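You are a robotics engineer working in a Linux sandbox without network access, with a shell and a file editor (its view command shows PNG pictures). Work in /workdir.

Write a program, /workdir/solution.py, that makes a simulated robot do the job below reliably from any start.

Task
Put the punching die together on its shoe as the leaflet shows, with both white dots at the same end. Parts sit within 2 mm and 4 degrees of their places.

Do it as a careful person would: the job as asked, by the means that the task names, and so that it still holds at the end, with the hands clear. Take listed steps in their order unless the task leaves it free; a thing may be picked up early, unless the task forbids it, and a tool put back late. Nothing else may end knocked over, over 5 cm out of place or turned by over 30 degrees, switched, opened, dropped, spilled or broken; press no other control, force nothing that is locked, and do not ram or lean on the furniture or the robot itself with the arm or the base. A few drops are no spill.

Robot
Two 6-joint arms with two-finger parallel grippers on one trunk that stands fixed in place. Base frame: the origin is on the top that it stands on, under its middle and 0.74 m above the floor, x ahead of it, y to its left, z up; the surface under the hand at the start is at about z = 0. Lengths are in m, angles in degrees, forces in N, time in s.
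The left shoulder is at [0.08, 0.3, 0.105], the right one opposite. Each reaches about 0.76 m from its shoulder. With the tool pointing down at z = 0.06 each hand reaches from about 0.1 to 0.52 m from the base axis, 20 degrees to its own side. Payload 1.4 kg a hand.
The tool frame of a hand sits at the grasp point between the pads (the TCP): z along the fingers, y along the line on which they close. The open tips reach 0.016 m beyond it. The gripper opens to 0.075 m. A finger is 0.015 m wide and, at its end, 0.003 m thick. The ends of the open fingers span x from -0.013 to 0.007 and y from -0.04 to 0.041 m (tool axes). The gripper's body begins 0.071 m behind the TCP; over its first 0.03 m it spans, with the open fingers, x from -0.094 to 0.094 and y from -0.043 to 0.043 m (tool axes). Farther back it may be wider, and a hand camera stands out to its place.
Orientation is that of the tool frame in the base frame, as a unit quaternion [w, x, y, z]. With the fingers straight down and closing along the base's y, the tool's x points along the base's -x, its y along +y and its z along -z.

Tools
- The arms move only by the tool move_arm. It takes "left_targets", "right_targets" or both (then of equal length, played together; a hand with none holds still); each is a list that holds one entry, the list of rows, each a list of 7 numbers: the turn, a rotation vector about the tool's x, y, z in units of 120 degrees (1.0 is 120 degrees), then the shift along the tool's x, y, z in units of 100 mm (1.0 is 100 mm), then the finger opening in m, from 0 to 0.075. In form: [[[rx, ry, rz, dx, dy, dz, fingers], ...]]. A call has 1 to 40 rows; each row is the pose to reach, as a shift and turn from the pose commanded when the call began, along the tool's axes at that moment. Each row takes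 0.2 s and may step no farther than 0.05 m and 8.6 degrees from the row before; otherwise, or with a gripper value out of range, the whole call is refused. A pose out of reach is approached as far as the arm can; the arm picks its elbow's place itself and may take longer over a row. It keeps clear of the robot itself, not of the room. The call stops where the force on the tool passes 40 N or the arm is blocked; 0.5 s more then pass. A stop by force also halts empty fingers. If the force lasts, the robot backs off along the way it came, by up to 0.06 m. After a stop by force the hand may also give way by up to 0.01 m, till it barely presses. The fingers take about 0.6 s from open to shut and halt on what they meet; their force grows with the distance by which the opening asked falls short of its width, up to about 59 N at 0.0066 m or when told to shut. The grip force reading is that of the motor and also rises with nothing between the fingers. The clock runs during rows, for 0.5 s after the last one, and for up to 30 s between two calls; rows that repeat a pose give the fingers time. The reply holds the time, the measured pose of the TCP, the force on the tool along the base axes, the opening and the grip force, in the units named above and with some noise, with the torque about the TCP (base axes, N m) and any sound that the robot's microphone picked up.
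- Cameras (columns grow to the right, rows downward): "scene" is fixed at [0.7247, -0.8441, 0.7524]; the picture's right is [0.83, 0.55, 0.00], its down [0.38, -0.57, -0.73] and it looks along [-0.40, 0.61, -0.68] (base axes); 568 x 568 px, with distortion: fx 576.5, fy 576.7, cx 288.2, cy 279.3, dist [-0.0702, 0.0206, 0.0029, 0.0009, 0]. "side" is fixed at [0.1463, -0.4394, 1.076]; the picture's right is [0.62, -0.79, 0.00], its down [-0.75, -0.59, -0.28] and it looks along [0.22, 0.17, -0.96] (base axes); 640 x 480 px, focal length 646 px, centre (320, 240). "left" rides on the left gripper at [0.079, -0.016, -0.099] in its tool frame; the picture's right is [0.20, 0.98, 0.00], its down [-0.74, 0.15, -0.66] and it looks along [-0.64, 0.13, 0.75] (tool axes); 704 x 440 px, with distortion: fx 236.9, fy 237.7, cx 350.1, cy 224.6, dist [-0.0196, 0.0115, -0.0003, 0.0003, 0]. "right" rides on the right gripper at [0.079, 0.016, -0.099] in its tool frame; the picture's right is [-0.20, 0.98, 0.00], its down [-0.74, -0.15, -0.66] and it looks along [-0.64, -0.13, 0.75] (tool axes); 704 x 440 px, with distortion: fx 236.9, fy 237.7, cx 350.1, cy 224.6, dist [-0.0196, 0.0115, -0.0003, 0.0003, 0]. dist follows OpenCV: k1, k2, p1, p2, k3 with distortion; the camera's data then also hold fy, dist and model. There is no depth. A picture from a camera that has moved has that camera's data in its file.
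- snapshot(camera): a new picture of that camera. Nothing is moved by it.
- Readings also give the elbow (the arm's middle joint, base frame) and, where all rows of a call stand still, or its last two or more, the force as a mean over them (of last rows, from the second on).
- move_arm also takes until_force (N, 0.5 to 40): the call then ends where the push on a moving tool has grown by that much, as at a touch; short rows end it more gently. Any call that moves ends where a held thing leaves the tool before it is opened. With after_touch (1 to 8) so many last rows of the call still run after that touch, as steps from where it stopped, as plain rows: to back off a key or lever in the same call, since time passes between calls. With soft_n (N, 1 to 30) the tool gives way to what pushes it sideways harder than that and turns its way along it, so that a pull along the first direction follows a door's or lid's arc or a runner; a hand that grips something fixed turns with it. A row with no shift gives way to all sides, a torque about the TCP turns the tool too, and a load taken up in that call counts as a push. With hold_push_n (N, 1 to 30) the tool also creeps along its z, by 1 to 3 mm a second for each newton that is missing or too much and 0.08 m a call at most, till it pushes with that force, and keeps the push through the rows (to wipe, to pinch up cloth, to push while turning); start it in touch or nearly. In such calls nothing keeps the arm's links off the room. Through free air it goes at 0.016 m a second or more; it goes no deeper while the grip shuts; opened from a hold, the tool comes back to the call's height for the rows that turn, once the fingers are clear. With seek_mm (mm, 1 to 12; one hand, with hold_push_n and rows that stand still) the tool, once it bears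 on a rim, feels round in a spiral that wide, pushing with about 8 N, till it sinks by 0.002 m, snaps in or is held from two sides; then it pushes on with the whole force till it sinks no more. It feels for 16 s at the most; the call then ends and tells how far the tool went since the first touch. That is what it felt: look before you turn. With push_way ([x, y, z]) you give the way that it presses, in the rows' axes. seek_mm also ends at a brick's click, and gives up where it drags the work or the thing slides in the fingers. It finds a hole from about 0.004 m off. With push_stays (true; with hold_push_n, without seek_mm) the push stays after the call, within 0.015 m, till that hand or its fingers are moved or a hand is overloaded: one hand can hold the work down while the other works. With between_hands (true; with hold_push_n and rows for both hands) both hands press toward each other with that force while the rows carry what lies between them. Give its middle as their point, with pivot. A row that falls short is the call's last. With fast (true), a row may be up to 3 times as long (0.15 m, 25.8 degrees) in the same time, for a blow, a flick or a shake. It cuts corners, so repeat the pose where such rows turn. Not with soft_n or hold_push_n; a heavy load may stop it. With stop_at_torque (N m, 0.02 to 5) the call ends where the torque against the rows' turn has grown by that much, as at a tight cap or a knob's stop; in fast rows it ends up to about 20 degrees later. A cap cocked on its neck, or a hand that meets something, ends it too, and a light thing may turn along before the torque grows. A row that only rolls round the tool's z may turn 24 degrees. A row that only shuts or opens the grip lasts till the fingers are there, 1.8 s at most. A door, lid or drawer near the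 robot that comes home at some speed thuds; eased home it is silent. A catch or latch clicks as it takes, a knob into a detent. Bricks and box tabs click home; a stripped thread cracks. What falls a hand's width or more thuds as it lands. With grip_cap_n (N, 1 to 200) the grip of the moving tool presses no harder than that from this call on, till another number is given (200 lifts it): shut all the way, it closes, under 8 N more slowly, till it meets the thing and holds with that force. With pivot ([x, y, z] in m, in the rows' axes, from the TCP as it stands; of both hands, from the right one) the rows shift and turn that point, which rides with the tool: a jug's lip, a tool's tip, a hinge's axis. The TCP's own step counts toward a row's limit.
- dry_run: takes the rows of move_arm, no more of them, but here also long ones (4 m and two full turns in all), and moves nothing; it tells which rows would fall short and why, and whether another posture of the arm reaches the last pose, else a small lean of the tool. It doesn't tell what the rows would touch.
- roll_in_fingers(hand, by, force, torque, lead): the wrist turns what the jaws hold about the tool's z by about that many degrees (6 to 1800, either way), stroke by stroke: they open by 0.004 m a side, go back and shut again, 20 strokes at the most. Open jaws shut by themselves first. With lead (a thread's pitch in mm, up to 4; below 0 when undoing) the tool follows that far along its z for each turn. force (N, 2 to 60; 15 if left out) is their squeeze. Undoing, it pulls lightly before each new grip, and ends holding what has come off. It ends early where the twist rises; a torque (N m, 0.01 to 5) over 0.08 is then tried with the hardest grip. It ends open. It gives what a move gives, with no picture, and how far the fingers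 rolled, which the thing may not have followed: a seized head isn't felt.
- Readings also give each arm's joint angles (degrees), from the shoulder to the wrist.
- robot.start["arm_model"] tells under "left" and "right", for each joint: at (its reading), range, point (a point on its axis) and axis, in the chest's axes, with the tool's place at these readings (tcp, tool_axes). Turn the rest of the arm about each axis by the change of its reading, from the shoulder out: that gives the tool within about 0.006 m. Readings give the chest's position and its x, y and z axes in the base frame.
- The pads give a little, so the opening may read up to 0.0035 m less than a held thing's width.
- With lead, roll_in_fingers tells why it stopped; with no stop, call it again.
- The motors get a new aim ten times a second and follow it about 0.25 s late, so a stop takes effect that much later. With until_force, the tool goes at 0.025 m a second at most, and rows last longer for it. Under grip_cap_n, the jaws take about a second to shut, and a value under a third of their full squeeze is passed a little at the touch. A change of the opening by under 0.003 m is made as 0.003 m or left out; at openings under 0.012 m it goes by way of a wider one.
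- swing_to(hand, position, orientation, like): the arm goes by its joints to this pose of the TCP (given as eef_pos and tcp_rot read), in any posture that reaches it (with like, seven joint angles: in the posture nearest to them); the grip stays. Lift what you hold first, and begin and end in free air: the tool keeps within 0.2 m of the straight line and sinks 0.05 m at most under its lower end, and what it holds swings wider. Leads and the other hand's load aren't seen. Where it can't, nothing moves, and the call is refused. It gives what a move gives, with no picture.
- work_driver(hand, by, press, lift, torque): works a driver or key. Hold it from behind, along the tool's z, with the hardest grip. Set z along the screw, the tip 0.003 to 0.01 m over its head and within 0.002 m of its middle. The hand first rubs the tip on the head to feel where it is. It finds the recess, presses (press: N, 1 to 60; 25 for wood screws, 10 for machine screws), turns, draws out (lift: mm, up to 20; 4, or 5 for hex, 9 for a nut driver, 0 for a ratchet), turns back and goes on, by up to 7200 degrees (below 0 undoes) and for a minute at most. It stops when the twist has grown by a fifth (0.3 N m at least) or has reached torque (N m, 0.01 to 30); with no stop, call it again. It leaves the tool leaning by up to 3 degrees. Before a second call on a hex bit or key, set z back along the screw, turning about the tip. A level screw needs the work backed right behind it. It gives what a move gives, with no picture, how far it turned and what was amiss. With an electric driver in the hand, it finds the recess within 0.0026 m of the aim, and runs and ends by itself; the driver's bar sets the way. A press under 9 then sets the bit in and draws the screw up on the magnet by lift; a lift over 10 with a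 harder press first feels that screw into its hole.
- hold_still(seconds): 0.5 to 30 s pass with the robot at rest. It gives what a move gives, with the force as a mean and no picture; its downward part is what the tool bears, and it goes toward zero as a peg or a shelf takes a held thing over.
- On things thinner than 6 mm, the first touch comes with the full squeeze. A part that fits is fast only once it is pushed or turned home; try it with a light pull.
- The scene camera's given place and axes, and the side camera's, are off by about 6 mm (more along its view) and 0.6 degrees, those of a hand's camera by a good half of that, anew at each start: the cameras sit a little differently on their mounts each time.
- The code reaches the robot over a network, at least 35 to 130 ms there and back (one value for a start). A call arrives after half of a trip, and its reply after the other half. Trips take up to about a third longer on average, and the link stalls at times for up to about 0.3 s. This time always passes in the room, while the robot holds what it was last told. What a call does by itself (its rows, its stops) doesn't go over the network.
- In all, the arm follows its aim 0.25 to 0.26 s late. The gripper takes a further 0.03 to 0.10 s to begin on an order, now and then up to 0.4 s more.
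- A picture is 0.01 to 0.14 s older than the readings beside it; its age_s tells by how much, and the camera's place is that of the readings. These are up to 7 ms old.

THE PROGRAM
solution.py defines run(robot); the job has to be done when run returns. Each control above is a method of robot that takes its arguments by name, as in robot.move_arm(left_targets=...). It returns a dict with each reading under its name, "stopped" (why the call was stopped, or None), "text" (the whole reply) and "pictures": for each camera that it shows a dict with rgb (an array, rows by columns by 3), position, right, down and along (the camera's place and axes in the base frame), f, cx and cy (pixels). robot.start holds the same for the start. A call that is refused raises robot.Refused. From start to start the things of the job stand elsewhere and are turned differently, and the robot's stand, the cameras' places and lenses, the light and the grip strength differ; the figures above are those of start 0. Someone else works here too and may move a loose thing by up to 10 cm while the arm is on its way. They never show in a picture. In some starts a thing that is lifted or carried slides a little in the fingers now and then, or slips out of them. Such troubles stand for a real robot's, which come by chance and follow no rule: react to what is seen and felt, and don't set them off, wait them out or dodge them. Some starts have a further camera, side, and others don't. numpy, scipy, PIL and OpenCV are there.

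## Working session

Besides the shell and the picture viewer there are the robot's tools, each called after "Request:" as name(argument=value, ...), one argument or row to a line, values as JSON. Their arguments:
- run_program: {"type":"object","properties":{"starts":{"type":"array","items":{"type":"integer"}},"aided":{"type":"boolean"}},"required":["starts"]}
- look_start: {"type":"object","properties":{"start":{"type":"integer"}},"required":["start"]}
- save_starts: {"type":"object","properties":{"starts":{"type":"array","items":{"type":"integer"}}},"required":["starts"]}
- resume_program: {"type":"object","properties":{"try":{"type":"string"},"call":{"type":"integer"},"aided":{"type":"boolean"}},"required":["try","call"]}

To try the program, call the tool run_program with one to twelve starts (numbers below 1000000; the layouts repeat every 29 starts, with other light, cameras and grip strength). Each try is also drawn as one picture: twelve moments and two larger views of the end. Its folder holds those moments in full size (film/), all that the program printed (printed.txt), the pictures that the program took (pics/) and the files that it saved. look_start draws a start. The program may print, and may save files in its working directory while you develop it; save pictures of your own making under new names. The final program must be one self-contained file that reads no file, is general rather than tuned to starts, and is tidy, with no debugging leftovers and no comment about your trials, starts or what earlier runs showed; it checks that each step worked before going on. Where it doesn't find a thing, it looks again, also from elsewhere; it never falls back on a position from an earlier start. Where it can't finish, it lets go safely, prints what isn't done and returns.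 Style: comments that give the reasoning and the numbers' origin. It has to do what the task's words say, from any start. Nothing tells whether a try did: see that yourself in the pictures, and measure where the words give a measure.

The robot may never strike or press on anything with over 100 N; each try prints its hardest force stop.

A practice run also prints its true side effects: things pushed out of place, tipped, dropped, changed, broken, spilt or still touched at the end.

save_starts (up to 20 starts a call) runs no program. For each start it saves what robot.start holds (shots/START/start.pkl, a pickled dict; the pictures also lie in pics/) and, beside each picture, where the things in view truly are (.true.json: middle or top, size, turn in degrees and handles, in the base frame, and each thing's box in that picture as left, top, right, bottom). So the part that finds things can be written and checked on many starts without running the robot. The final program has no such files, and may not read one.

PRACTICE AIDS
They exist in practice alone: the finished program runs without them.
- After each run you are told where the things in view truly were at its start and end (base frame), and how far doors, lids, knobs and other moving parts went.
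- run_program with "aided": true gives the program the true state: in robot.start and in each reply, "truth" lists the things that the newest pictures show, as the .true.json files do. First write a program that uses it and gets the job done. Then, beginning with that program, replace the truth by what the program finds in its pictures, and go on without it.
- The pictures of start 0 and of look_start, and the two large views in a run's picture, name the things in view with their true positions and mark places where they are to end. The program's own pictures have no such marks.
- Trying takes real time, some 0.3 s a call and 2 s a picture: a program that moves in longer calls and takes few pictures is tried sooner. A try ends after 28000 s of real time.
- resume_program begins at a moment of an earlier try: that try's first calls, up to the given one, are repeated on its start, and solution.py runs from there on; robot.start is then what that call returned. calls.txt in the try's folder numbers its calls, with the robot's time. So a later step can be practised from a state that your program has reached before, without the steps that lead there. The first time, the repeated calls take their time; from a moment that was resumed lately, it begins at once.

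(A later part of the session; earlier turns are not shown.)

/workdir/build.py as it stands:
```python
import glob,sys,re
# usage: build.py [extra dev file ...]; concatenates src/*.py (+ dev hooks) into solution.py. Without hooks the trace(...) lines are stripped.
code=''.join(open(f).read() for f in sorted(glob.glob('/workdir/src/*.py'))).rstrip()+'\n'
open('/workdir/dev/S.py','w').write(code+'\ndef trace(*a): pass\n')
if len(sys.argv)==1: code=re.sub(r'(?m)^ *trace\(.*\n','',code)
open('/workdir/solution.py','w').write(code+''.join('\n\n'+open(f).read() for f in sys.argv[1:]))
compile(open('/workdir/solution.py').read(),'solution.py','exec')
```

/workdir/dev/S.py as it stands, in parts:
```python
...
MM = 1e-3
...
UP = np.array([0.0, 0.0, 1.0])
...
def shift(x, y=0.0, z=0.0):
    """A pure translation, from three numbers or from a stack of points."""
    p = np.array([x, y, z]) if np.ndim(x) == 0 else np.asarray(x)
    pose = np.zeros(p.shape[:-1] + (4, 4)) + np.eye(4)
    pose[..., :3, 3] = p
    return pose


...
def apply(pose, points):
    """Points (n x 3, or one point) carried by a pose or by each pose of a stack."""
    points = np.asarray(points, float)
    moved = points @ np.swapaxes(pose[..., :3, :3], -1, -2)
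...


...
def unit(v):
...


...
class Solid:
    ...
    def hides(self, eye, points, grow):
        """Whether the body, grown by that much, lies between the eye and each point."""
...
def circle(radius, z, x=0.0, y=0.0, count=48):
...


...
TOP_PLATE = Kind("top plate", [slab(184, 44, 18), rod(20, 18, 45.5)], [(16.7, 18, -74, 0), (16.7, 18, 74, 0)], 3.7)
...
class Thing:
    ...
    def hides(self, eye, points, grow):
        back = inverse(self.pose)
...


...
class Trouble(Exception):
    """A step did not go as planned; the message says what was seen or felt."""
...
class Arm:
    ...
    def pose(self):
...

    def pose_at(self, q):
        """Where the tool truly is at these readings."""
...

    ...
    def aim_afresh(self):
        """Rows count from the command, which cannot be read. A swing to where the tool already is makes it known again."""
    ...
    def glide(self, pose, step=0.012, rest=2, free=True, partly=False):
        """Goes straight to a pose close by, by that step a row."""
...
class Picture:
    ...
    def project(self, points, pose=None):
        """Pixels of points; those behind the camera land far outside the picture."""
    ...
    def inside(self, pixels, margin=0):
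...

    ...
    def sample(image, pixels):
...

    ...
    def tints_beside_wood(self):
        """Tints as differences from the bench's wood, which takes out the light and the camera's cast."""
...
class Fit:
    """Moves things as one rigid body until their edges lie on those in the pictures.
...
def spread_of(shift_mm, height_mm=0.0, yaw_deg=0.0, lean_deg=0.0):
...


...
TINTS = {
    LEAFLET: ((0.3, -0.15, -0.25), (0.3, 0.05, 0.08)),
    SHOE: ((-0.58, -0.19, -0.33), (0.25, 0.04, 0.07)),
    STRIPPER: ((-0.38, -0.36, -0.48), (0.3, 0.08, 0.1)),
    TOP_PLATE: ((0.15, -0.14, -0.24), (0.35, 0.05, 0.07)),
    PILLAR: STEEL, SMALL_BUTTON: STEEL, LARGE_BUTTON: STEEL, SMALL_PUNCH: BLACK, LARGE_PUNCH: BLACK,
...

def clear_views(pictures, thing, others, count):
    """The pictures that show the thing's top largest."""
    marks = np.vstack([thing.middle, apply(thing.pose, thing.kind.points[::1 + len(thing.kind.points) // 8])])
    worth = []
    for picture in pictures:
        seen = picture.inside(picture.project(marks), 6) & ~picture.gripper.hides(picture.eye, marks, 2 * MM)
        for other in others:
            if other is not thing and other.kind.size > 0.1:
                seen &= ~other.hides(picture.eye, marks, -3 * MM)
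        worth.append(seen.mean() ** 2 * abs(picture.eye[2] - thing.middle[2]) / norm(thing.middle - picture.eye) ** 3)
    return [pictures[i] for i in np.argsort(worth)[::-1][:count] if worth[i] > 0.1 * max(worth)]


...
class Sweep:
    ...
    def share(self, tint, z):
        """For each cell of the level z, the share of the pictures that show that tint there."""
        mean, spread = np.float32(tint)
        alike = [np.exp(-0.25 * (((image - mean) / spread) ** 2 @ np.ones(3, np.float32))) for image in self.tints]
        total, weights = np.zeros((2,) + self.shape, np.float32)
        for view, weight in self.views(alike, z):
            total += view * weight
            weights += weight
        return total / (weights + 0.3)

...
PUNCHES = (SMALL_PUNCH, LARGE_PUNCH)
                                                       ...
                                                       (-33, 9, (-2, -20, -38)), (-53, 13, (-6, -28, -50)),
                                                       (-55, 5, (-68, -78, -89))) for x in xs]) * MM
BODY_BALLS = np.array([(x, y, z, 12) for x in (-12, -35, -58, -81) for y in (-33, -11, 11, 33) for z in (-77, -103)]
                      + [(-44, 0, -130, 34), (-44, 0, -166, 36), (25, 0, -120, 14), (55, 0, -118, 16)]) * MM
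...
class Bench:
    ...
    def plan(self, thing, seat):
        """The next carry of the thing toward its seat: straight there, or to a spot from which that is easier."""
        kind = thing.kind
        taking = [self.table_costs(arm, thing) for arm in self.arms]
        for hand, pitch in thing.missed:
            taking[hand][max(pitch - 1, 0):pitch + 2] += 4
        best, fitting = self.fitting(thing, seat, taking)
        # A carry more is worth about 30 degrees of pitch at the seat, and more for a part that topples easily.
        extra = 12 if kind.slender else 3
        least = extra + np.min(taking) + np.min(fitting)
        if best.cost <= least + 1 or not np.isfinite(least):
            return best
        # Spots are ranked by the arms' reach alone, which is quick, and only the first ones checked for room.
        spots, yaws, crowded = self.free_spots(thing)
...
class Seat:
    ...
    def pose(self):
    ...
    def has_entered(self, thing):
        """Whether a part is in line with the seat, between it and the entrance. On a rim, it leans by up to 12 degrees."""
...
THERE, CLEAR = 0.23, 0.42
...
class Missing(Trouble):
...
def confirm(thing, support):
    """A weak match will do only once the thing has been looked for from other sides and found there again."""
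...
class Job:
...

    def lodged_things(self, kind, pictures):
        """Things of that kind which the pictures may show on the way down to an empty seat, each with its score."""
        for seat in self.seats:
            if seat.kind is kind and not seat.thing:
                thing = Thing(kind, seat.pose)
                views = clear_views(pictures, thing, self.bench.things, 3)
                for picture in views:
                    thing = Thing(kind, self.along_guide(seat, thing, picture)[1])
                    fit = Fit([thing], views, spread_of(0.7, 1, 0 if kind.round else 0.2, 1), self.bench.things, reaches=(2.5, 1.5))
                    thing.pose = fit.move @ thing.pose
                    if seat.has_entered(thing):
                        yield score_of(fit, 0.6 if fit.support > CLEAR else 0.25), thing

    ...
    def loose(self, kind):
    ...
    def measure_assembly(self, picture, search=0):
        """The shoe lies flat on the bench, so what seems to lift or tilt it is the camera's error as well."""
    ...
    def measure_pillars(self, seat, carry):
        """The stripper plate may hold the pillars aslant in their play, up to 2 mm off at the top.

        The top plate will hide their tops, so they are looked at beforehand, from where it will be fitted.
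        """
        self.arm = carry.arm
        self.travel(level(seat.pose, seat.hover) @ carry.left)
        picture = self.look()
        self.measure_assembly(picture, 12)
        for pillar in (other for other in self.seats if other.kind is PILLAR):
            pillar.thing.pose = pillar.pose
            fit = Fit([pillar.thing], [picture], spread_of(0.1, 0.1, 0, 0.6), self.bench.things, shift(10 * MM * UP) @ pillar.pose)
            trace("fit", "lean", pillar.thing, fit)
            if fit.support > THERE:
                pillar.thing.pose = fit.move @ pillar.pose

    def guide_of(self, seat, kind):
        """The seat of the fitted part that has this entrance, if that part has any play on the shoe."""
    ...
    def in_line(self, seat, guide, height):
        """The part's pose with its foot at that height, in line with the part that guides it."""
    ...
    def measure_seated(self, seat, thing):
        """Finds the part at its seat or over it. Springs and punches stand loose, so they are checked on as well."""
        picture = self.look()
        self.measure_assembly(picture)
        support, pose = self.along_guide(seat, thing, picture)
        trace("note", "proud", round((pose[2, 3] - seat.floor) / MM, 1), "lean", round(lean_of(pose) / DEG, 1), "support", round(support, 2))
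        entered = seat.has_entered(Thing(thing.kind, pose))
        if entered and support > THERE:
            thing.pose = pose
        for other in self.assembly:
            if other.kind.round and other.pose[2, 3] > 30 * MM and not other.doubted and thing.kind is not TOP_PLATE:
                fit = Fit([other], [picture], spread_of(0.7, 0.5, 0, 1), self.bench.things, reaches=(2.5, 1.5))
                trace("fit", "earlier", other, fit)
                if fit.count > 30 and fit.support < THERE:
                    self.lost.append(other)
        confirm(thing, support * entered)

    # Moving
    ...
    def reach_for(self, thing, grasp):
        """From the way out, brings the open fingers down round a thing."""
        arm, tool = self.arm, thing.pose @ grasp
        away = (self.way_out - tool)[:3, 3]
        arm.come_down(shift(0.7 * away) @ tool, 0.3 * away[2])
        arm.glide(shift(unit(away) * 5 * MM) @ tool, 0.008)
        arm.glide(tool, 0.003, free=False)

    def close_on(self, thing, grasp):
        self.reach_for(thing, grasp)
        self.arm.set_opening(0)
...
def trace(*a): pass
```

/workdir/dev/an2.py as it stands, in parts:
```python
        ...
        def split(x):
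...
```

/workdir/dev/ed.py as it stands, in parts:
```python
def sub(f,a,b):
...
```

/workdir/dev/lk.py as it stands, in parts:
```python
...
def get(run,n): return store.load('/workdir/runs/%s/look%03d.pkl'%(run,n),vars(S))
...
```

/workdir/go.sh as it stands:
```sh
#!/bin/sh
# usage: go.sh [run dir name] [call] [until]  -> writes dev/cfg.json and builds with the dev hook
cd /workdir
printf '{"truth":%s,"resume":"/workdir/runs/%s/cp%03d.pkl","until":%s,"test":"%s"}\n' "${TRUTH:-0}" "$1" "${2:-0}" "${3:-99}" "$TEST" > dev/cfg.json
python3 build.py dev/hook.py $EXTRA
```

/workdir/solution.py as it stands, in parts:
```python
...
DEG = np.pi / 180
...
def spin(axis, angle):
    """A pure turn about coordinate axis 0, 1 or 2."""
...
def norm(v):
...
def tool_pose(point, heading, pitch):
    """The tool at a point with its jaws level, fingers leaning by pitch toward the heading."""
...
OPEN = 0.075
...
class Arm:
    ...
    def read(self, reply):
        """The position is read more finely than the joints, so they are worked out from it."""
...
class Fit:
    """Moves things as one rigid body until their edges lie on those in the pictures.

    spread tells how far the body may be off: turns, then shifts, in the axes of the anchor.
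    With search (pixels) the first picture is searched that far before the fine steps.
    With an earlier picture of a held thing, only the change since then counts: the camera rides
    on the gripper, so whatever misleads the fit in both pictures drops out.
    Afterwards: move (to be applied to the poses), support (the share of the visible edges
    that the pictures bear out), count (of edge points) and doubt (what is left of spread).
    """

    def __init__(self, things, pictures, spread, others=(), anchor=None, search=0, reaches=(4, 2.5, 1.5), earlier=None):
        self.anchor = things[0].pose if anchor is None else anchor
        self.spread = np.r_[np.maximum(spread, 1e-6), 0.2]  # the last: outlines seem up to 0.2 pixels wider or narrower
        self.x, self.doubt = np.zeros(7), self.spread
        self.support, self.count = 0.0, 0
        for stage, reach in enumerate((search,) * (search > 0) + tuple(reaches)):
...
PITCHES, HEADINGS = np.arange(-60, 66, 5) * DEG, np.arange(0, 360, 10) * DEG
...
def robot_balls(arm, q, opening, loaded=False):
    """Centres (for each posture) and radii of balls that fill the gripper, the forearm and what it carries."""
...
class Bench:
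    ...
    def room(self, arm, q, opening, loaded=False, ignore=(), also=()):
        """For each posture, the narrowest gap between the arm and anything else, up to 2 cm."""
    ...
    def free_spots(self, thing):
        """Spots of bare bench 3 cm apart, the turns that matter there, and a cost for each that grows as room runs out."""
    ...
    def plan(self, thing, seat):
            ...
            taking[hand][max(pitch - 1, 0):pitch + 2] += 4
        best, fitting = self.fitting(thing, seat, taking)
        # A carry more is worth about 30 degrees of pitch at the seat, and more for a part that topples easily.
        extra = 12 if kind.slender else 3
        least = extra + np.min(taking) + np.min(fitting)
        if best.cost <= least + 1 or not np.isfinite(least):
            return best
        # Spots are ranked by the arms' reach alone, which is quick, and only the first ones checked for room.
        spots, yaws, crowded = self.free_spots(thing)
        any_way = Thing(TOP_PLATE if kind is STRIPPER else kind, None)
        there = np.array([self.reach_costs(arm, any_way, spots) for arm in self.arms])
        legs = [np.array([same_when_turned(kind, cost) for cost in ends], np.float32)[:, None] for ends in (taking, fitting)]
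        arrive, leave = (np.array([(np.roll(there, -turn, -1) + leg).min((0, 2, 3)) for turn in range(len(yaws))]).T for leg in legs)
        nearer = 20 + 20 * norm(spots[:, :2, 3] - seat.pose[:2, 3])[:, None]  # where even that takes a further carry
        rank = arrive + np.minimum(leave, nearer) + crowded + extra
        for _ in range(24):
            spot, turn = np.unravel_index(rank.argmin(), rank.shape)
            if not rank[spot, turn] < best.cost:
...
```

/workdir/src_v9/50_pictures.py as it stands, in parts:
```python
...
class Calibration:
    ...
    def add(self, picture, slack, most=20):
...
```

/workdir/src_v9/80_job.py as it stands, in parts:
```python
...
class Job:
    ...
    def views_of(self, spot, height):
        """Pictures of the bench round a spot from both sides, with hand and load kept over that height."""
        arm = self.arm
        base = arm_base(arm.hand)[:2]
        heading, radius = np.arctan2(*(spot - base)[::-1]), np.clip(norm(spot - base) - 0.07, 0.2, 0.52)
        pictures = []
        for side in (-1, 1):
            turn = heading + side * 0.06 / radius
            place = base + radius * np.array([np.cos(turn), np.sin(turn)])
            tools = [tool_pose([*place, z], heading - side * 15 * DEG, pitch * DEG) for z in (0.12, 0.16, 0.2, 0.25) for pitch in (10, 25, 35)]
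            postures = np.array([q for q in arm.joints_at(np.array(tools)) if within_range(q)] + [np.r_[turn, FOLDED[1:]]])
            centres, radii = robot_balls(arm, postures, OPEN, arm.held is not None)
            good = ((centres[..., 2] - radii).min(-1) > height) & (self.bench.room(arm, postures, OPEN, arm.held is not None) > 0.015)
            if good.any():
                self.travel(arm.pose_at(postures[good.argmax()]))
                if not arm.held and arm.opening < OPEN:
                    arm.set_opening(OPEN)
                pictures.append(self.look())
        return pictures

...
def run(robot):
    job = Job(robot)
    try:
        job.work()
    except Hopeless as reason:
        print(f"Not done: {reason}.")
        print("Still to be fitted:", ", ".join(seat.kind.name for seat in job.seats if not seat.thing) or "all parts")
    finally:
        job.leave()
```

```bash
cd /workdir/dev && cat ed.py && cat > x2.py <<'E'
from ed import *
sub('65_find','''def clear_views(''','''def likeness(tints, tint):
    mean, spread = np.float32(tint)
    return np.exp(-0.25 * (((tints - mean) / spread) ** 2 @ np.ones(3, np.float32)))


def clear_views(''')
sub('65_find','''        mean, spread = np.float32(tint)
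        alike = [np.exp(-0.25 * (((image - mean) / spread) ** 2 @ np.ones(3, np.float32))) for image in self.tints]
''','''        alike = [likeness(image, tint) for image in self.tints]
''')
sub('80_job','''    def lodged_things(self, kind, pictures):''','''    def is_bare(self, seat, thing, picture):
        """Whether a spring shows its colour where a punch should hide it. By its edges, its rim may pass for the punch's head."""
        spring = thing.kind in PUNCHES and self.guide_of(seat, seat.guide)
        if not spring:
            return False
        ring = apply(spring.thing.pose, circle(0.75 * spring.kind.radius, spring.kind.height))
        pixels = picture.project(ring)
        pixels = pixels[picture.inside(pixels, 2) & thing.hides(picture.eye, ring, -MM)]
        # A bare top is 0.45 and more like its tint, a covered one under 0.2.
        return len(pixels) > 5 and likeness(picture.sample(picture.tints_beside_wood(), pixels[None]), TINTS[spring.kind]).mean() > 0.3

    def lodged_things(self, kind, pictures):''')
sub('80_job','''                    if seat.has_entered(thing):
                        yield''','''                    if seat.has_entered(thing) and not any(self.is_bare(seat, thing, view) for view in views):
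                        yield''')
sub('80_job','''        entered = seat.has_entered(Thing(thing.kind, pose))
''','''        found = Thing(thing.kind, pose)
        entered = seat.has_entered(found) and not self.is_bare(seat, found, picture)
''')
sub('80_job','''        for other in self.assembly:
            if other.kind.round and other.pose[2, 3] > 30 * MM and not other.doubted and thing.kind is not TOP_PLATE:
                fit = Fit([other], [picture], spread_of(0.7, 0.5, 0, 1), self.bench.things, reaches=(2.5, 1.5))
                trace("fit", "earlier", other, fit)
                if fit.count > 30 and fit.support < THERE:
                    self.lost.append(other)
        confirm(thing, support * entered)
''','''        if thing.kind is not TOP_PLATE:
            self.lost += self.gone_from_seats(picture)
        confirm(thing, support * entered)

    def gone_from_seats(self, picture):
        """Springs and punches stand loose, so each picture of a fitted part checks on them as well."""
        for seat in self.seats:
            if seat.thing and seat.kind.round and seat.floor > 30 * MM and not seat.thing.doubted:
                fit = Fit([seat.thing], [picture], spread_of(0.7, 0.5, 0, 1), self.bench.things, reaches=(2.5, 1.5))
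                trace("fit", "earlier", seat.thing, fit)
                if fit.count > 30 and fit.support < THERE or self.is_bare(seat, seat.thing, picture):
                    yield seat.thing
''')
sub('80_job','''"""Finds the part at its seat or over it. Springs and punches stand loose, so they are checked on as well."""''','''"""Finds the part at its seat or over it."""''')
sub('80_job','''        self.measure_assembly(picture, 12)
        for pillar in''','''        self.measure_assembly(picture, 12)
        for punch in self.seats:
            if punch.thing and self.is_bare(punch, punch.thing, picture):
                raise Missing(punch.thing)
        for pillar in''')
sub('80_job','''        The top plate will hide their tops, so they are looked at beforehand, from where it will be fitted.
''','''        The top plate will hide their tops and the punches, so these are looked at beforehand, from where it will be fitted.
''')
sub('80_job','''        arm.glide(shift(unit(away) * 5 * MM) @ tool, 0.008)
''','''        arm.glide(shift(unit(away) * 5 * MM) @ tool, 0.008)
        if (arm.pose - arm.pose_at(arm.goal))[2, 3] > 4.5 * MM and arm.force > 15:  # more than friction accounts for
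            arm.aim_afresh()
            raise Trouble(f"the gripper meets something on its way to the {thing.kind.name}")
''')
sub('70_plan','''                                                       (-55, 5, (-68, -78, -89))) for x in xs]) * MM''','''                                                       (-55, 5, (-68, -78, -89))) for x in xs]
                        + [(x, 19, -55, 5) for x in (-68, -78, -89)]) * MM''')
sub('70_plan','pitch + 2] += 4','pitch + 2] += 8')
E
python3 x2.py && cd .. && ./go.sh none 0 && cat > dev/q7.py <<'E'
from lk import *
import re,collections
R=collections.defaultdict(list)
orig=S.likeness
last=[None]
def spy(a,b):
    v=orig(a,b);last[0]=(float(v.mean()),v.size);return v
S.likeness=spy
for d in sorted(glob.glob('/workdir/runs/03[1467]_start*')):
    r=d.split('/')[-1]
    calls=sorted({int(l.split()[0]) for l in open(d+'/trace.txt') if 'note proud' in l or 'fit lean' in l})
    for n in calls:
        try: job,p=get(r,n)[:2]
        except Exception as e: continue
        store.LOADED.clear();store.SAVED.clear()
        nxt=next((i for i,s in enumerate(job.seats) if not s.thing),11)
        for i,s in enumerate(job.seats):
            if s.kind in PUNCHES and nxt>7 and not (nxt==11 and p.arm.held is None and job.loose(TOP_PLATE)[0].pose[2,3]>.05):
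                st='absent' if i>nxt else 'there'
                for up in ((0,7,20) if st=='absent' else (0,)):
                    last[0]=None
                    job.is_bare(s,Thing(s.kind,shift(up*MM*UP)@job.in_line(s,s.guide,s.floor)),p)
                    if last[0]: R[s.kind.name,st,up].append((round(last[0][0],2),r[-3:],n,last[0][1]))
                    else: R[s.kind.name,st,up,'none'].append((0,r[-3:],n))
for k,v in sorted(R.items()):
    v.sort();a=np.array([x[0] for x in v])
    print(k,len(a),np.percentile(a,[0,5,50,95,100]),'lo',v[:3],'hi',v[-4:])
E
cd dev && python3 q7.py; cd ..; grep -h " glide " runs/03[467]_start*/trace.txt | awk '{gsub(/[\[\]]/,""); if ($7>3.5) print $7, $NF}' | sort -n | tail -30 | tr '\n' ';'
```

```text
def sub(f,a,b):
    f='/workdir/'+(f if '/' in f else 'src/'+f+'.py');s=open(f).read();assert s.count(a)==1,(f,s.count(a),a);open(f,'w').write(s.replace(a,b))
def between(f,a,b,new):
    f='/workdir/'+(f if '/' in f else 'src/'+f+'.py');s=open(f).read();assert s.count(a)==1,(f,s.count(a),a);i=s.index(a);j=s.index(b,i+1) if b else len(s);open(f,'w').write(s[:i]+new+s[j:])
('large punch', 'absent', 0) 30 [0.65 0.75 0.92 0.98 0.98] lo [(0.65, '410', 363, 48), (0.75, '431', 386, 47), (0.76, '421', 349, 48)] hi [(0.98, '408', 333, 48), (0.98, '417', 421, 48), (0.98, '425', 331, 48), (0.98, '428', 368, 48)]
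('large punch', 'absent', 0, 'none') 31 [0. 0. 0. 0. 0.] lo [(0, '407', 287), (0, '408', 300), (0, '409', 322)] hi [(0, '434', 543), (0, '435', 303), (0, '436', 367), (0, '437', 280)]
('large punch', 'absent', 7) 30 [0.62 0.68 0.91 0.98 0.98] lo [(0.62, '410', 363, 25), (0.62, '433', 420, 22), (0.75, '431', 386, 23)] hi [(0.98, '417', 421, 26), (0.98, '419', 330, 26), (0.98, '425', 331, 35), (0.98, '428', 368, 26)]
('large punch', 'absent', 7, 'none') 31 [0. 0. 0. 0. 0.] lo [(0, '407', 287), (0, '408', 300), (0, '409', 322)] hi [(0, '434', 543), (0, '435', 303), (0, '436', 367), (0, '437', 280)]
('large punch', 'absent', 20) 30 [0.59 0.79 0.94 0.99 0.99] lo [(0.59, '410', 363, 13), (0.78, '433', 420, 10), (0.81, '426', 355, 14)] hi [(0.98, '425', 331, 25), (0.99, '408', 333, 10), (0.99, '419', 330, 16), (0.99, '428', 368, 16)]
('large punch', 'absent', 20, 'none') 31 [0. 0. 0. 0. 0.] lo [(0, '407', 287), (0, '408', 300), (0, '409', 322)] hi [(0, '434', 543), (0, '435', 303), (0, '436', 367), (0, '437', 280)]
('large punch', 'there', 0) 55 [0.   0.   0.   0.25 0.84] lo [(0.0, '407', 353, 48), (0.0, '408', 366, 48), (0.0, '410', 414, 48)] hi [(0.02, '431', 456, 47), (0.78, '435', 424, 36), (0.82, '435', 416, 35), (0.84, '435', 426, 36)]
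('small punch', 'absent', 0) 31 [0.05 0.32 0.65 0.78 0.79] lo [(0.05, '434', 543, 39), (0.21, '425', 300, 27), (0.42, '426', 324, 28)] hi [(0.75, '429', 334, 27), (0.77, '418', 329, 25), (0.78, '414', 294, 28), (0.79, '435', 303, 25)]
('small punch', 'absent', 7) 31 [0.01 0.23 0.66 0.82 0.85] lo [(0.01, '434', 543, 26), (0.05, '425', 300, 11), (0.41, '407', 287, 16)] hi [(0.81, '429', 334, 14), (0.81, '435', 303, 11), (0.83, '413', 305, 16), (0.85, '418', 329, 12)]
('small punch', 'absent', 20) 31 [0.01 0.24 0.7  0.89 0.93] lo [(0.01, '434', 543, 17), (0.04, '425', 300, 6), (0.45, '407', 287, 7)] hi [(0.85, '421', 311, 7), (0.88, '413', 305, 7), (0.89, '418', 329, 7), (0.93, '419', 299, 6)]
('small punch', 'there', 0) 85 [0.01 0.01 0.03 0.08 0.1 ] lo [(0.01, '430', 390, 29), (0.01, '432', 428, 38), (0.01, '432', 430, 47)] hi [(0.08, '425', 364, 33), (0.08, '433', 473, 45), (0.1, '431', 456, 48), (0.1, '433', 471, 46)]
3.6 -0;3.7 -2;3.7 1;4.0 -3;4.4 -3;4.7 -1;4.7 0;5.1 -4;5.8 -3;6.9 28;7.2 28;
```

```bash
cd /workdir; ./go.sh 037_start435 378; cat go.sh; ls runs/037_start435/cp3[6-9]*.pkl runs/037_start435/cp4*.pkl
```

```text
#!/bin/sh
# usage: go.sh [run dir name] [call] [until]  -> writes dev/cfg.json and builds with the dev hook
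cd /workdir
printf '{"truth":%s,"resume":"/workdir/runs/%s/cp%03d.pkl","until":%s,"test":"%s"}\n' "${TRUTH:-0}" "$1" "${2:-0}" "${3:-99}" "$TEST" > dev/cfg.json
python3 build.py dev/hook.py $EXTRA
runs/037_start435/cp360.pkl
runs/037_start435/cp378.pkl
runs/037_start435/cp387.pkl
runs/037_start435/cp395.pkl
runs/037_start435/cp414.pkl
runs/037_start435/cp422.pkl
runs/037_start435/cp424.pkl
```

Request:
resume_program(
  try="037_start435",
  call=378,
)

```text
start 435: the program ran to its end; ended at 978 s after 161 calls; force stops 0; side effects: none; picture: runs/038_start435/film.png
truly, at the start (base frame, m): die shoe middle [0.54, -0.189, 0.012], turned -48.0 degrees; guide pillar middle [0.17, 0.0, 0.06], turned -45.0 degrees; spacer collar middle [0.493, -0.292, 0.007], turned -57.0 degrees; guide pillar middle [0.21, -0.04, 0.06], turned -45.0 degrees; spacer collar middle [0.462, -0.254, 0.007], turned 63.0 degrees; small die button middle [0.433, -0.104, 0.014], turned 80.0 degrees; red die spring middle [0.467, -0.445, 0.014], turned -73.0 degrees; small punch middle [0.343, -0.283, 0.023], turned -146.0 degrees; large die button middle [0.427, -0.381, 0.014], turned 85.0 degrees; yellow die spring middle [0.561, -0.461, 0.014], turned 54.0 degrees; large punch middle [0.403, -0.29, 0.023], turned -77.0 degrees; stripper plate middle [0.352, -0.018, 0.006], turned -7.0 degrees; top plate middle [0.411, -0.516, 0.023], turned 144.0 degrees; spotting blue tin middle [0.339, 0.339, 0.03], turned -45.0 degrees; leaflet middle [0.614, 0.003, 0.133], turned -49.0 degrees
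truly, at the end (base frame, m): die shoe middle [0.539, -0.189, 0.012], turned -48.0 degrees; guide pillar middle [0.589, -0.243, 0.061], turned -111.0 degrees; spacer collar middle [0.489, -0.134, 0.031], turned -36.0 degrees; guide pillar middle [0.489, -0.134, 0.061], turned -81.0 degrees; spacer collar middle [0.589, -0.243, 0.031], turned 66.0 degrees; small die button middle [0.523, -0.17, 0.019], turned 62.0 degrees; red die spring middle [0.522, -0.17, 0.06], turned -49.0 degrees; small punch middle [0.522, -0.171, 0.062], turned -134.0 degrees; large die button middle [0.556, -0.207, 0.019], turned 106.0 degrees; yellow die spring middle [0.556, -0.207, 0.06], turned 94.0 degrees; large punch middle [0.556, -0.207, 0.062], turned -156.0 degrees; stripper plate middle [0.539, -0.189, 0.044], turned -48.0 degrees; top plate middle [0.539, -0.189, 0.108], turned 133.0 degrees; spotting blue tin middle [0.339, 0.339, 0.03], turned -45.0 degrees
calls 539 real 576 MB 312
```

```bash
cd /workdir; cp -r src src_v10; python3 build.py; cat build.py; wc solution.py; python3 -m pyflakes solution.py 2>&1 | head; grep -n -i -E "trace|open\(|pickle|truth|print\(|debug|start [0-9]|run [0-9]|trial|tries" solution.py; awk 'length>140' solution.py | wc -l; sed -n 1,160p solution.py
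```

```text
import glob,sys,re
# usage: build.py [extra dev file ...]; concatenates src/*.py (+ dev hooks) into solution.py. Without hooks the trace(...) lines are stripped.
code=''.join(open(f).read() for f in sorted(glob.glob('/workdir/src/*.py'))).rstrip()+'\n'
open('/workdir/dev/S.py','w').write(code+'\ndef trace(*a): pass\n')
if len(sys.argv)==1: code=re.sub(r'(?m)^ *trace\(.*\n','',code)
open('/workdir/solution.py','w').write(code+''.join('\n\n'+open(f).read() for f in sys.argv[1:]))
compile(open('/workdir/solution.py').read(),'solution.py','exec')
  2507  17318 136095 solution.py
python3.13: No module named pyflakes
1784:SPARE_ROUNDS = 36  # carries and fresh tries beyond one for each part
2278:        """Tries the held part at an entrance; gives whether it went in.
2496:                print("While leaving:", error)
2504:        print(f"Not done: {reason}.")
2505:        print("Still to be fitted:", ", ".join(seat.kind.name for seat in job.seats if not seat.thing) or "all parts")
1
import collections
import contextlib
import functools
import itertools

import cv2
import numpy as np
from numpy.linalg import inv as inverse
from scipy.ndimage import gaussian_filter1d
from scipy.sparse import csr_matrix
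from scipy.spatial import ConvexHull
from scipy.spatial.distance import cdist
from scipy.spatial.transform import Rotation

MM = 1e-3
DEG = np.pi / 180
UP = np.array([0.0, 0.0, 1.0])


# ---------------------------------------------------------------------------
# Poses: 4 x 4 matrices. Most helpers also take stacks of them.
# ---------------------------------------------------------------------------

def shift(x, y=0.0, z=0.0):
    """A pure translation, from three numbers or from a stack of points."""
    p = np.array([x, y, z]) if np.ndim(x) == 0 else np.asarray(x)
    pose = np.zeros(p.shape[:-1] + (4, 4)) + np.eye(4)
    pose[..., :3, 3] = p
    return pose


def spin(axis, angle):
    """A pure turn about coordinate axis 0, 1 or 2."""
    i, j = (axis + 1) % 3, (axis + 2) % 3
    pose = np.zeros(np.shape(angle) + (4, 4)) + np.eye(4)
    pose[..., i, i] = pose[..., j, j] = np.cos(angle)
    pose[..., j, i] = np.sin(angle)
    pose[..., i, j] = -np.sin(angle)
    return pose


def twist(x):
    """The pose given by a rotation vector x[:3] and a shift x[3:]."""
    x = np.asarray(x, float)
    pose = shift(x[..., 3:])
    pose[..., :3, :3] = Rotation.from_rotvec(x[..., :3].reshape(-1, 3)).as_matrix().reshape(x.shape[:-1] + (3, 3))
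    return pose


def untwist(pose):
    return np.concatenate([Rotation.from_matrix(pose[..., :3, :3]).as_rotvec(), pose[..., :3, 3]], -1)


def apply(pose, points):
    """Points (n x 3, or one point) carried by a pose or by each pose of a stack."""
    points = np.asarray(points, float)
    moved = points @ np.swapaxes(pose[..., :3, :3], -1, -2)
    return moved + (pose[..., :3, 3] if points.ndim == 1 else pose[..., None, :3, 3])


def standing(x, y, yaw=0.0, z=0.0):
    return shift(x, y, z) @ spin(2, yaw)


def yaw_of(pose):
    return np.arctan2(pose[..., 1, 0], pose[..., 0, 0])


def lean_of(pose):
    return np.arccos(np.clip(pose[..., 2, 2], -1, 1))


def wrap(angle):
    return (angle + np.pi) % (2 * np.pi) - np.pi


def norm(v):
    return np.linalg.norm(v, axis=-1)


def unit(v):
    return v / np.maximum(norm(v), 1e-12)[..., None]


def in_batches(function, stack, axes, size):
    """Applies a function to a stack of items with that many axes each, so many at a time, which keeps its arrays small."""
    outer = stack.shape[:stack.ndim - axes]
    items = stack.reshape((-1,) + stack.shape[len(outer):])
    results = np.concatenate([function(items[i:i + size]) for i in range(0, max(len(items), 1), size)])
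    return results.reshape(outer + results.shape[1:])


# ---------------------------------------------------------------------------
# Arm kinematics. Lengths and limits are those of robot.start["arm_model"];
# the left arm is the right one's mirror image in its readings only.
# ---------------------------------------------------------------------------

SIDE = {"right": 1, "left": -1}
JOINT_AXES = (2, 1, 1, 1, 0, 2)
JOINT_STEPS = np.array([[0, 0, 0], [0.02, 0, 0], [0, 0, 0.264], [-0.06, 0, 0.245], [0, 0, 0.0739], [0, 0, 0]])
WRIST_TO_TCP = np.array([0.044, 0, 0.1664])
ELBOW_BEND = np.arctan2(0.06, 0.245)


def arm_base(hand):
    return np.array([0.06, -0.3 * SIDE[hand], 0.105])


def link_poses(hand, q):
    pose, poses = shift(arm_base(hand)), []
    for j, axis in enumerate(JOINT_AXES):
        pose = pose @ shift(JOINT_STEPS[j]) @ spin(axis, q[..., j])
        poses.append(pose)
    return poses


def forward(hand, q):
    return link_poses(hand, q)[5] @ shift(WRIST_TO_TCP)


def joints_for(hand, tool):
    """Closed-form inverse kinematics, elbow up; NaN where the pose is out of reach."""
    wrist = apply(tool, -WRIST_TO_TCP) - arm_base(hand)
    q1 = np.arctan2(wrist[..., 1], wrist[..., 0])
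    m = spin(2, -q1) @ tool
    pitch = np.arctan2(m[..., 0, 2], m[..., 2, 2]) % (2 * np.pi)
    q5 = -np.arcsin(np.clip(m[..., 1, 2], -1, 1))
    q6 = np.arctan2(m[..., 1, 0], m[..., 1, 1])
    upper, fore, last = norm(JOINT_STEPS[2:5])
    r = norm(wrist[..., :2]) - JOINT_STEPS[1, 0] - last * np.sin(pitch)
    z = wrist[..., 2] - last * np.cos(pitch)
    cosine = (r * r + z * z - upper ** 2 - fore ** 2) / (2 * upper * fore)
    bend = np.arccos(np.where(abs(cosine) < 1, cosine, np.nan))
    q2 = np.arctan2(r, z) - np.arctan2(fore * np.sin(bend), upper + fore * cosine)
    q3 = bend + ELBOW_BEND
    return np.stack([q1, q2, q3, pitch - q2 - q3, q5, q6], -1)


def jacobian(hand, q):
    """Turn and shift of the TCP (base axes) for each joint's unit turn."""
    links = link_poses(hand, q)
    tcp = apply(links[5], WRIST_TO_TCP)
    axes = np.array([link[:3, axis] for link, axis in zip(links, JOINT_AXES)])
    return np.hstack([axes, np.cross(axes, tcp - np.array([link[:3, 3] for link in links]))]).T


def tool_pose(point, heading, pitch):
    """The tool at a point with its jaws level, fingers leaning by pitch toward the heading."""
    return shift(np.asarray(point, float)) @ spin(2, heading) @ spin(1, np.pi - pitch)


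# ---------------------------------------------------------------------------
# Solids: convex bodies that give edges to look for, hide other edges and
# have to be kept clear of.
# ---------------------------------------------------------------------------

class Solid:
    def __init__(self, points, planes=None):
        self.points = np.array(points, float)
        if planes is None:
```

```bash
cd /workdir && sed -n 110,241p src/50_pictures.py; sed -n 270,282p src/80_job.py; python3 - <<'E'
import ast,re
s=open('/workdir/solution.py').read();t=ast.parse(s)
names=set()
for n in ast.walk(t):
    if isinstance(n,(ast.FunctionDef,ast.ClassDef)): names.add(n.name)
    if isinstance(n,ast.Attribute) and isinstance(n.ctx,ast.Store): names.add(n.attr)
for n in t.body:
    if isinstance(n,ast.Assign):
        for x in ast.walk(n.targets[0]):
            if isinstance(x,ast.Name): names.add(x.id)
    if isinstance(n,(ast.Import,ast.ImportFrom)):
        for a in n.names: names.add(a.asname or a.name)
loads={n.id for n in ast.walk(t) if isinstance(n,ast.Name) and isinstance(n.ctx,ast.Load)}|{n.attr for n in ast.walk(t) if isinstance(n,ast.Attribute) and isinstance(n.ctx,ast.Load)}
print('unused',sorted(names-loads))
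for f in ast.walk(t):
    if isinstance(f,ast.FunctionDef):
        st={n.id for n in ast.walk(f) if isinstance(n,ast.Name) and isinstance(n.ctx,ast.Store)}|{a.arg for a in f.args.args}
        ld={n.id for n in ast.walk(f) if isinstance(n,ast.Name) and isinstance(n.ctx,ast.Load)}
        if st-ld-{'_','self'}: print(f.name,st-ld-{'_','self'})
E
```

```text
def shared_grain(a, b, slack):
    """Rays of the same spots of grain in two pictures whose poses may be off by the slack (m)."""
    if not len(a.grain) or not len(b.grain):
        return None
    alike = np.where(cdist(a.grain, b.grain) < slack, np.float32(a.grain_marks) @ np.float32(b.grain_marks).T, 0)
    partner = alike.argmax(1)
    second, best = np.partition(alike, -2, 1)[:, -2:].T
    mine = np.flatnonzero((best > 0.85) & (1 - best < 0.7 * (1 - second))
                          & (alike.argmax(0)[partner] == np.arange(len(partner))))
    if len(mine) < 10:
        return None
    theirs = partner[mine]
    agree = cv2.findHomography(a.grain[mine, :2], b.grain[theirs, :2], cv2.RANSAC, 1.5 * max(a.cell, b.cell))[1]
    if agree is None or agree.sum() < 10:
        return None
    keep = np.flatnonzero(agree)
    keep = keep[::1 + len(keep) // 80]
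    return a.grain_rays[mine[keep]], b.grain_rays[theirs[keep]]


def fingertip_pixels(pictures):
    """The tips of the open fingers. The brightest of all pictures shows them dark on a light ground."""
    first = pictures[0]
    light = np.sort([(p.rgb.mean(2) / 255) ** GAMMA for p in pictures], 0)[-2]
    light = np.minimum(light, np.percentile(light[:len(light) // 2], 30))  # an even ground, as light as the wood
    tips = []
    for tip in on_both_fingers(FINGERTIP, first.width):
        left, top = first.project(tip[0], first.arm.mount).astype(int) - 26
        patch = cv2.resize(light[top:top + 74, left:left + 52], None, fx=4, fy=4, interpolation=cv2.INTER_CUBIC)
        dark = patch < (np.median(patch[:40]) + np.percentile(patch[-60:], 10)) / 2
        labels = cv2.connectedComponents(dark.astype(np.uint8))[1]
        rows, columns = np.nonzero(labels == np.bincount(labels[-8:][dark[-8:]], minlength=1).argmax())
        if rows.min() > 3:
            end = rows < rows.min() + 6
            tips.append((tip[0], np.array([left + (columns[end].mean() + 0.5) / 4, top + rows.min() / 4]) - 0.5))
    return tips


class Calibration:
    """Finds both arms' errors by making all pictures agree on where the grain lies."""
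    OWN_SPREAD = np.repeat([0.15 * DEG, 0.6 * MM], 3)  # what such fits leave over from pose to pose
    KEPT = 24  # the latest pictures keep their pixels, which covers the survey; of the others only the grain is needed

    def __init__(self, arms):
        self.arms, self.pictures, self.links, self.tips = list(arms), [], [], []
        self.pins = []

    def pin(self):
        """Keeps the pictures so far where they are; later ones might else shift the frame under what has been found."""
        self.pins = [picture.eye[:2].copy() for picture in self.pictures]

    def add(self, picture, slack, most=20):
        picture.find_grain()
        if len(picture.grain):
            middle = picture.grain.mean(0)
            shared = [np.sum(norm(p.grain - middle) < 0.15) for p in self.pictures]
            for other in np.argsort(shared)[::-1][:most]:
                # The lower picture is the sharper one, so its spots are carried into the other.
                pair = sorted([(other, self.pictures[other]), (len(self.pictures), picture)], key=lambda p: p[1].eye[2])
                rays = shared_grain(pair[0][1], pair[1][1], slack) if shared[other] else None
                if rays:
                    self.links.append(np.c_[np.tile([pair[0][0], pair[1][0]], (len(rays[0]), 1)), rays[0], rays[1]])
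        self.pictures.append(picture)
        for old in self.pictures[:-self.KEPT]:
            old.rgb = None

    def cameras(self, errors):
        poses = np.zeros((len(self.pictures), 4, 4))
        for arm, mine in zip(self.arms, errors.reshape(2, -1)):
            which = [i for i, p in enumerate(self.pictures) if p.arm is arm]
            q = np.array([self.pictures[i].q for i in which]).reshape(-1, 6)
            poses[which] = true_tool(arm.hand, q, mine) @ arm.given_mount @ twist(mine[MOUNT])
        return poses

    def grain_equations(self, cameras, tolerance):
        """Normal equations in each camera's own turn and shift, from misses in pixels."""
        links = np.vstack(self.links)
        i, j, from_i, from_j = links[:, 0].astype(int), links[:, 1].astype(int), links[:, 2:5], links[:, 5:]
        turn_i, turn_j, focal = cameras[i, :3, :3], cameras[j, :3, :3], self.pictures[0].focal[0]
        ray = np.einsum("nab,nb->na", turn_i, from_i)
        length = -cameras[i, 2, 3] / ray[:, 2]
        seen = np.einsum("nba,nb->na", turn_j, cameras[i, :3, 3] + ray * length[:, None] - cameras[j, :3, 3])
        flat = seen[:, :2] / seen[:, 2:]
        miss = (flat - from_j[:, :2]) * focal
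        by_seen = np.concatenate([np.tile(np.eye(2), (len(i), 1, 1)), -flat[..., None]], 2) * focal / seen[:, 2:, None]
        along_ray = np.eye(3) - ray[:, :, None] * UP / ray[:, 2:, None]
        by_spot = by_seen @ np.swapaxes(turn_j, 1, 2) @ along_ray @ turn_i
        slopes = np.concatenate([np.cross((from_i * length[:, None])[:, None], by_spot), by_spot,
                                 np.cross(by_seen, seen[:, None]), -by_seen], 2)
        weight = 1 / np.sqrt(1 + (miss ** 2).sum(1) / tolerance ** 2) / 0.7
        columns = np.c_[6 * i[:, None] + np.arange(6), 6 * j[:, None] + np.arange(6)]
        matrix = csr_matrix(((slopes * weight[:, None, None]).ravel(),
                             (np.repeat(np.arange(2 * len(i)), 12), np.repeat(columns, 2, 0).ravel())),
                            shape=(2 * len(i), 6 * len(cameras)))
        self.miss = np.median(norm(miss))
        return (matrix.T @ matrix).toarray(), matrix.T @ (miss * weight[:, None]).ravel()

    def tip_misses(self, errors):
        mounts = {arm: arm.given_mount @ twist(mine[MOUNT]) for arm, mine in zip(self.arms, errors.reshape(2, -1))}
        return np.ravel([p.project(tip, mounts[p.arm]) - pixel for p, tip, pixel in self.tips]) / 0.3

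    def solve(self, tolerances):
        """Gauss-Newton steps that trust misses up to each of the tolerances (pixels) in turn."""
        count = 2 * len(USUAL_ERRORS)
        x = np.concatenate([arm.errors for arm in self.arms] + [p.own for p in self.pictures])
        usual = np.r_[USUAL_ERRORS, USUAL_ERRORS, np.zeros(len(x) - count)]
        spread = np.r_[ERROR_SPREAD, ERROR_SPREAD, np.tile(self.OWN_SPREAD, len(self.pictures))]
        nudges = np.eye(count) * 1e-6
        for tolerance in tolerances if self.links else ():
            errors, cameras = x[:count], self.cameras(x[:count])
            poses = cameras @ twist(x[count:].reshape(-1, 6))
            matrix, pull = self.grain_equations(poses, tolerance)
            for i, (pose, pin) in enumerate(zip(poses, self.pins)):
                own_shift, slopes = slice(6 * i + 3, 6 * i + 6), pose[:2, :3] / (2 * MM)
                matrix[own_shift, own_shift] += slopes.T @ slopes
                pull[own_shift] += slopes.T @ (pose[:2, 3] - pin) / (2 * MM)
            moved = np.array([inverse(cameras) @ self.cameras(errors + nudge) for nudge in nudges])
            chain = np.c_[moved[..., [2, 0, 1, 0, 1, 2], [1, 2, 0, 3, 3, 3]].reshape(count, -1).T * 1e6, np.eye(len(pull))]
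            matrix, pull = chain.T @ matrix @ chain + np.diag(spread ** -2), chain.T @ pull + (x - usual) / spread ** 2
            tips = self.tip_misses(errors)
            slopes = np.array([self.tip_misses(errors + nudge) - tips for nudge in nudges]) * 1e6
            matrix[:count, :count] += slopes @ slopes.T
            pull[:count] += slopes @ tips
            x = x - np.linalg.solve(matrix, pull)
        for arm, mine in zip(self.arms, x[:count].reshape(2, -1)):
            arm.errors = mine
        for picture, camera, own in zip(self.pictures, self.cameras(x[:count]), x[count:].reshape(-1, 6)):
            picture.own, picture.pose = own, camera @ twist(own)
            picture.arm.local = picture.pose @ inverse(camera)


        anchor = standing(*apply(tool, PAD)[:2], np.arctan2(-tool[0, 1], tool[1, 1]), apply(tool, PAD)[2])
        if before_push and thing.kind.round:
            spread = [0, 2 * DEG, 0, 0.1 * MM, 0, 0.1 * MM]
            fit = Fit([thing], [picture], spread, others, anchor, reaches=(2, 1.5), earlier=before_push)
            trace("fit", "swung", thing, fit)
            if fit.support > 0.55:  # it is 0.6 and more where the edges could be followed
                thing.pose = fit.move @ thing.pose
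                arm.in_hand = inverse(tool) @ thing.pose
                return
        sight = unit((apply(inverse(anchor), apply(thing.pose, thing.kind.height * UP))
                     - apply(inverse(anchor), picture.eye)) * [1, 0, 1])
        slides = (np.arange(-10, 11, 2.5)[:, None, None] * sight
                  + np.arange(-10, 10.1, 0.5)[:, None] * np.cross(sight, [0, 1, 0])).reshape(-1, 3) * MM
unused ['doubt', 'run']
flat_guesses {'score'}
spot_for {'yaws'}
guide_of {'seat'}
```

```bash
cd /workdir && grep -n "\.miss\b\|\.doubt\b" dev/hook.py src/*.py | cut -c1-170; grep -n "guide_of" src/*.py dev/hook.py | cut -c1-170; awk 'length>135 {print FILENAME": "FNR": "length}' src/*.py; sed -n 1,3p src/10_basics.py
```

```text
dev/hook.py:49:        w,t,f=a;say('  fit',w,t.kind.name,'sup %.2f n %d'%(f.support,f.count),'x',fm(f.x[:3],DEG),fm(f.x[3:6],MM),'%.2f'%f.x[6],'doubt',fm(f.doubt[:3],DEG,
src/50_pictures.py:205:        self.miss = np.median(norm(miss))
src/60_fit.py:120:        self.x, self.doubt = np.zeros(7), self.spread
src/60_fit.py:176:        self.doubt = np.sqrt(np.diag(np.linalg.inv(matrix)))
src/80_job.py:156:        spring = thing.kind in PUNCHES and self.guide_of(seat, seat.guide)
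src/80_job.py:318:    def guide_of(self, seat, kind):
src/80_job.py:326:        owner = self.guide_of(seat, guide)
src/80_job.py:336:        owner = self.guide_of(seat, guide)
src/80_job.py:718:                    fallen = seat.kind in PUNCHES and not self.guide_of(seat, seat.guide)
src/60_fit.py: 103: 137
src/65_find.py: 179: 138
src/65_find.py: 190: 137
src/70_plan.py: 199: 139
src/80_job.py: 143: 143
src/80_job.py: 360: 141
src/80_job.py: 545: 169
src/80_job.py: 551: 204
import collections
import contextlib
import functools
```

```bash
cd /workdir/dev && sed -n 49p hook.py && cat > x2.py <<'E'
from ed import *
import re
sub('50_pictures','        self.miss = np.median(norm(miss))\n','')
sub('60_fit','self.x, self.doubt = np.zeros(7), self.spread','self.x = np.zeros(7)')
sub('60_fit','        self.doubt = np.sqrt(np.diag(np.linalg.inv(matrix)))\n','')
sub('60_fit','''that the pictures bear out), count (of edge points) and doubt (what is left of spread).''','''that the pictures bear out) and count (of edge points).''')
f='/workdir/src/80_job.py';s=open(f).read()
s=s.replace('def guide_of(self, seat, kind)','def guide_of(self, kind)').replace('self.guide_of(seat, ','self.guide_of(');open(f,'w').write(s)
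sub('70_plan','''        spots, yaws, crowded = self.free_spots(thing)
        poses = spots[:, None] @ spin(2, HEADINGS)''','''        spots, _, crowded = self.free_spots(thing)
        poses = spots[:, None] @ spin(2, HEADINGS)''')
sub('80_job','''        # A bare top is 0.45 and more like its tint, a covered one under 0.2.
        return len(pixels) > 5 and likeness(picture.sample(picture.tints_beside_wood(), pixels[None]), TINTS[spring.kind]).mean() > 0.3
''','''        if len(pixels) < 6:
            return False
        # A bare top is 0.4 and more like its tint, a covered one 0.1 at most.
        return likeness(picture.sample(picture.tints_beside_wood(), pixels[None]), TINTS[spring.kind]).mean() > 0.3
''')
sub('80_job','''            centres, radii = robot_balls(arm, postures, OPEN, arm.held is not None)
            good = ((centres[..., 2] - radii).min(-1) > height) & (self.bench.room(arm, postures, OPEN, arm.held is not None) > 0.015)
''','''            loaded = arm.held is not None
            centres, radii = robot_balls(arm, postures, OPEN, loaded)
            good = ((centres[..., 2] - radii).min(-1) > height) & (self.bench.room(arm, postures, OPEN, loaded) > 0.015)
''')
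sub('80_job','''            tools = [tool_pose([*place, z], heading - side * 15 * DEG, pitch * DEG) for z in (0.12, 0.16, 0.2, 0.25) for pitch in (10, 25, 35)]
''','''            tools = [tool_pose([*place, z], heading - side * 15 * DEG, pitch * DEG)
                     for z in (0.12, 0.16, 0.2, 0.25) for pitch in (10, 25, 35)]
''')
sub('80_job','''    except Hopeless as reason:
        print(f"Not done: {reason}.")''','''    except (Hopeless, ArithmeticError, LookupError, ValueError, cv2.error) as reason:  # a fit may break down on an odd picture
        print(f"Not done: {reason}.")''')
sub('10_basics','''import collections
import contextlib''','''"""Puts the punching die together on its shoe, step by step as the leaflet shows.

The arms' readings are several millimetres off and the parts fit to within one. So both arms first calibrate
themselves on the grain of the bench top while they survey it. From then on each part is measured in a hand
camera's pictures before it is taken, in the fingers together with the hole it goes into, and again once it
is let go. A part that has been moved or has fallen is looked for, and fitted anew.
"""
import collections
import contextlib''')
f='/workdir/dev/hook.py';s=open(f).read()
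s=re.sub(r",'doubt',fm\(f\.doubt\[:3\],DEG,[^)]*\),fm\(f\.doubt\[3:6\],MM,[^)]*\)","",s);open(f,'w').write(s)
E
python3 x2.py; sed -n 49p hook.py; cd ..; python3 build.py; grep -n "doubt\b" solution.py dev/hook.py | cut -c1-150; tail -12 solution.py; python3 -c "import solution"; rm -rf __pycache__; df -h /workdir | tail -1
```

```text
        w,t,f=a;say('  fit',w,t.kind.name,'sup %.2f n %d'%(f.support,f.count),'x',fm(f.x[:3],DEG),fm(f.x[3:6],MM),'%.2f'%f.x[6],'doubt',fm(f.doubt[:3],DEG,2),fm(f.doubt[3:6],MM,2))
        w,t,f=a;say('  fit',w,t.kind.name,'sup %.2f n %d'%(f.support,f.count),'x',fm(f.x[:3],DEG),fm(f.x[3:6],MM),'%.2f'%f.x[6])
solution.py:2308:            # Against a rim the readings still sink by 2 mm as the links bend; in doubt, a picture tells.
                print("While leaving:", error)


def run(robot):
    job = Job(robot)
    try:
        job.work()
    except (Hopeless, ArithmeticError, LookupError, ValueError, cv2.error) as reason:  # a fit may break down on an odd picture
        print(f"Not done: {reason}.")
        print("Still to be fitted:", ", ".join(seat.kind.name for seat in job.seats if not seat.thing) or "all parts")
    finally:
        job.leave()
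/dev/vda        252G   22G   60G  27% /
```

```bash
cd /workdir && rm -rf src_v10 && cp -r src src_v10 && cp solution.py final_v10.py && md5sum solution.py
```

```text
04a394a82e91ffeafe0df3517d776cc2  solution.py
```

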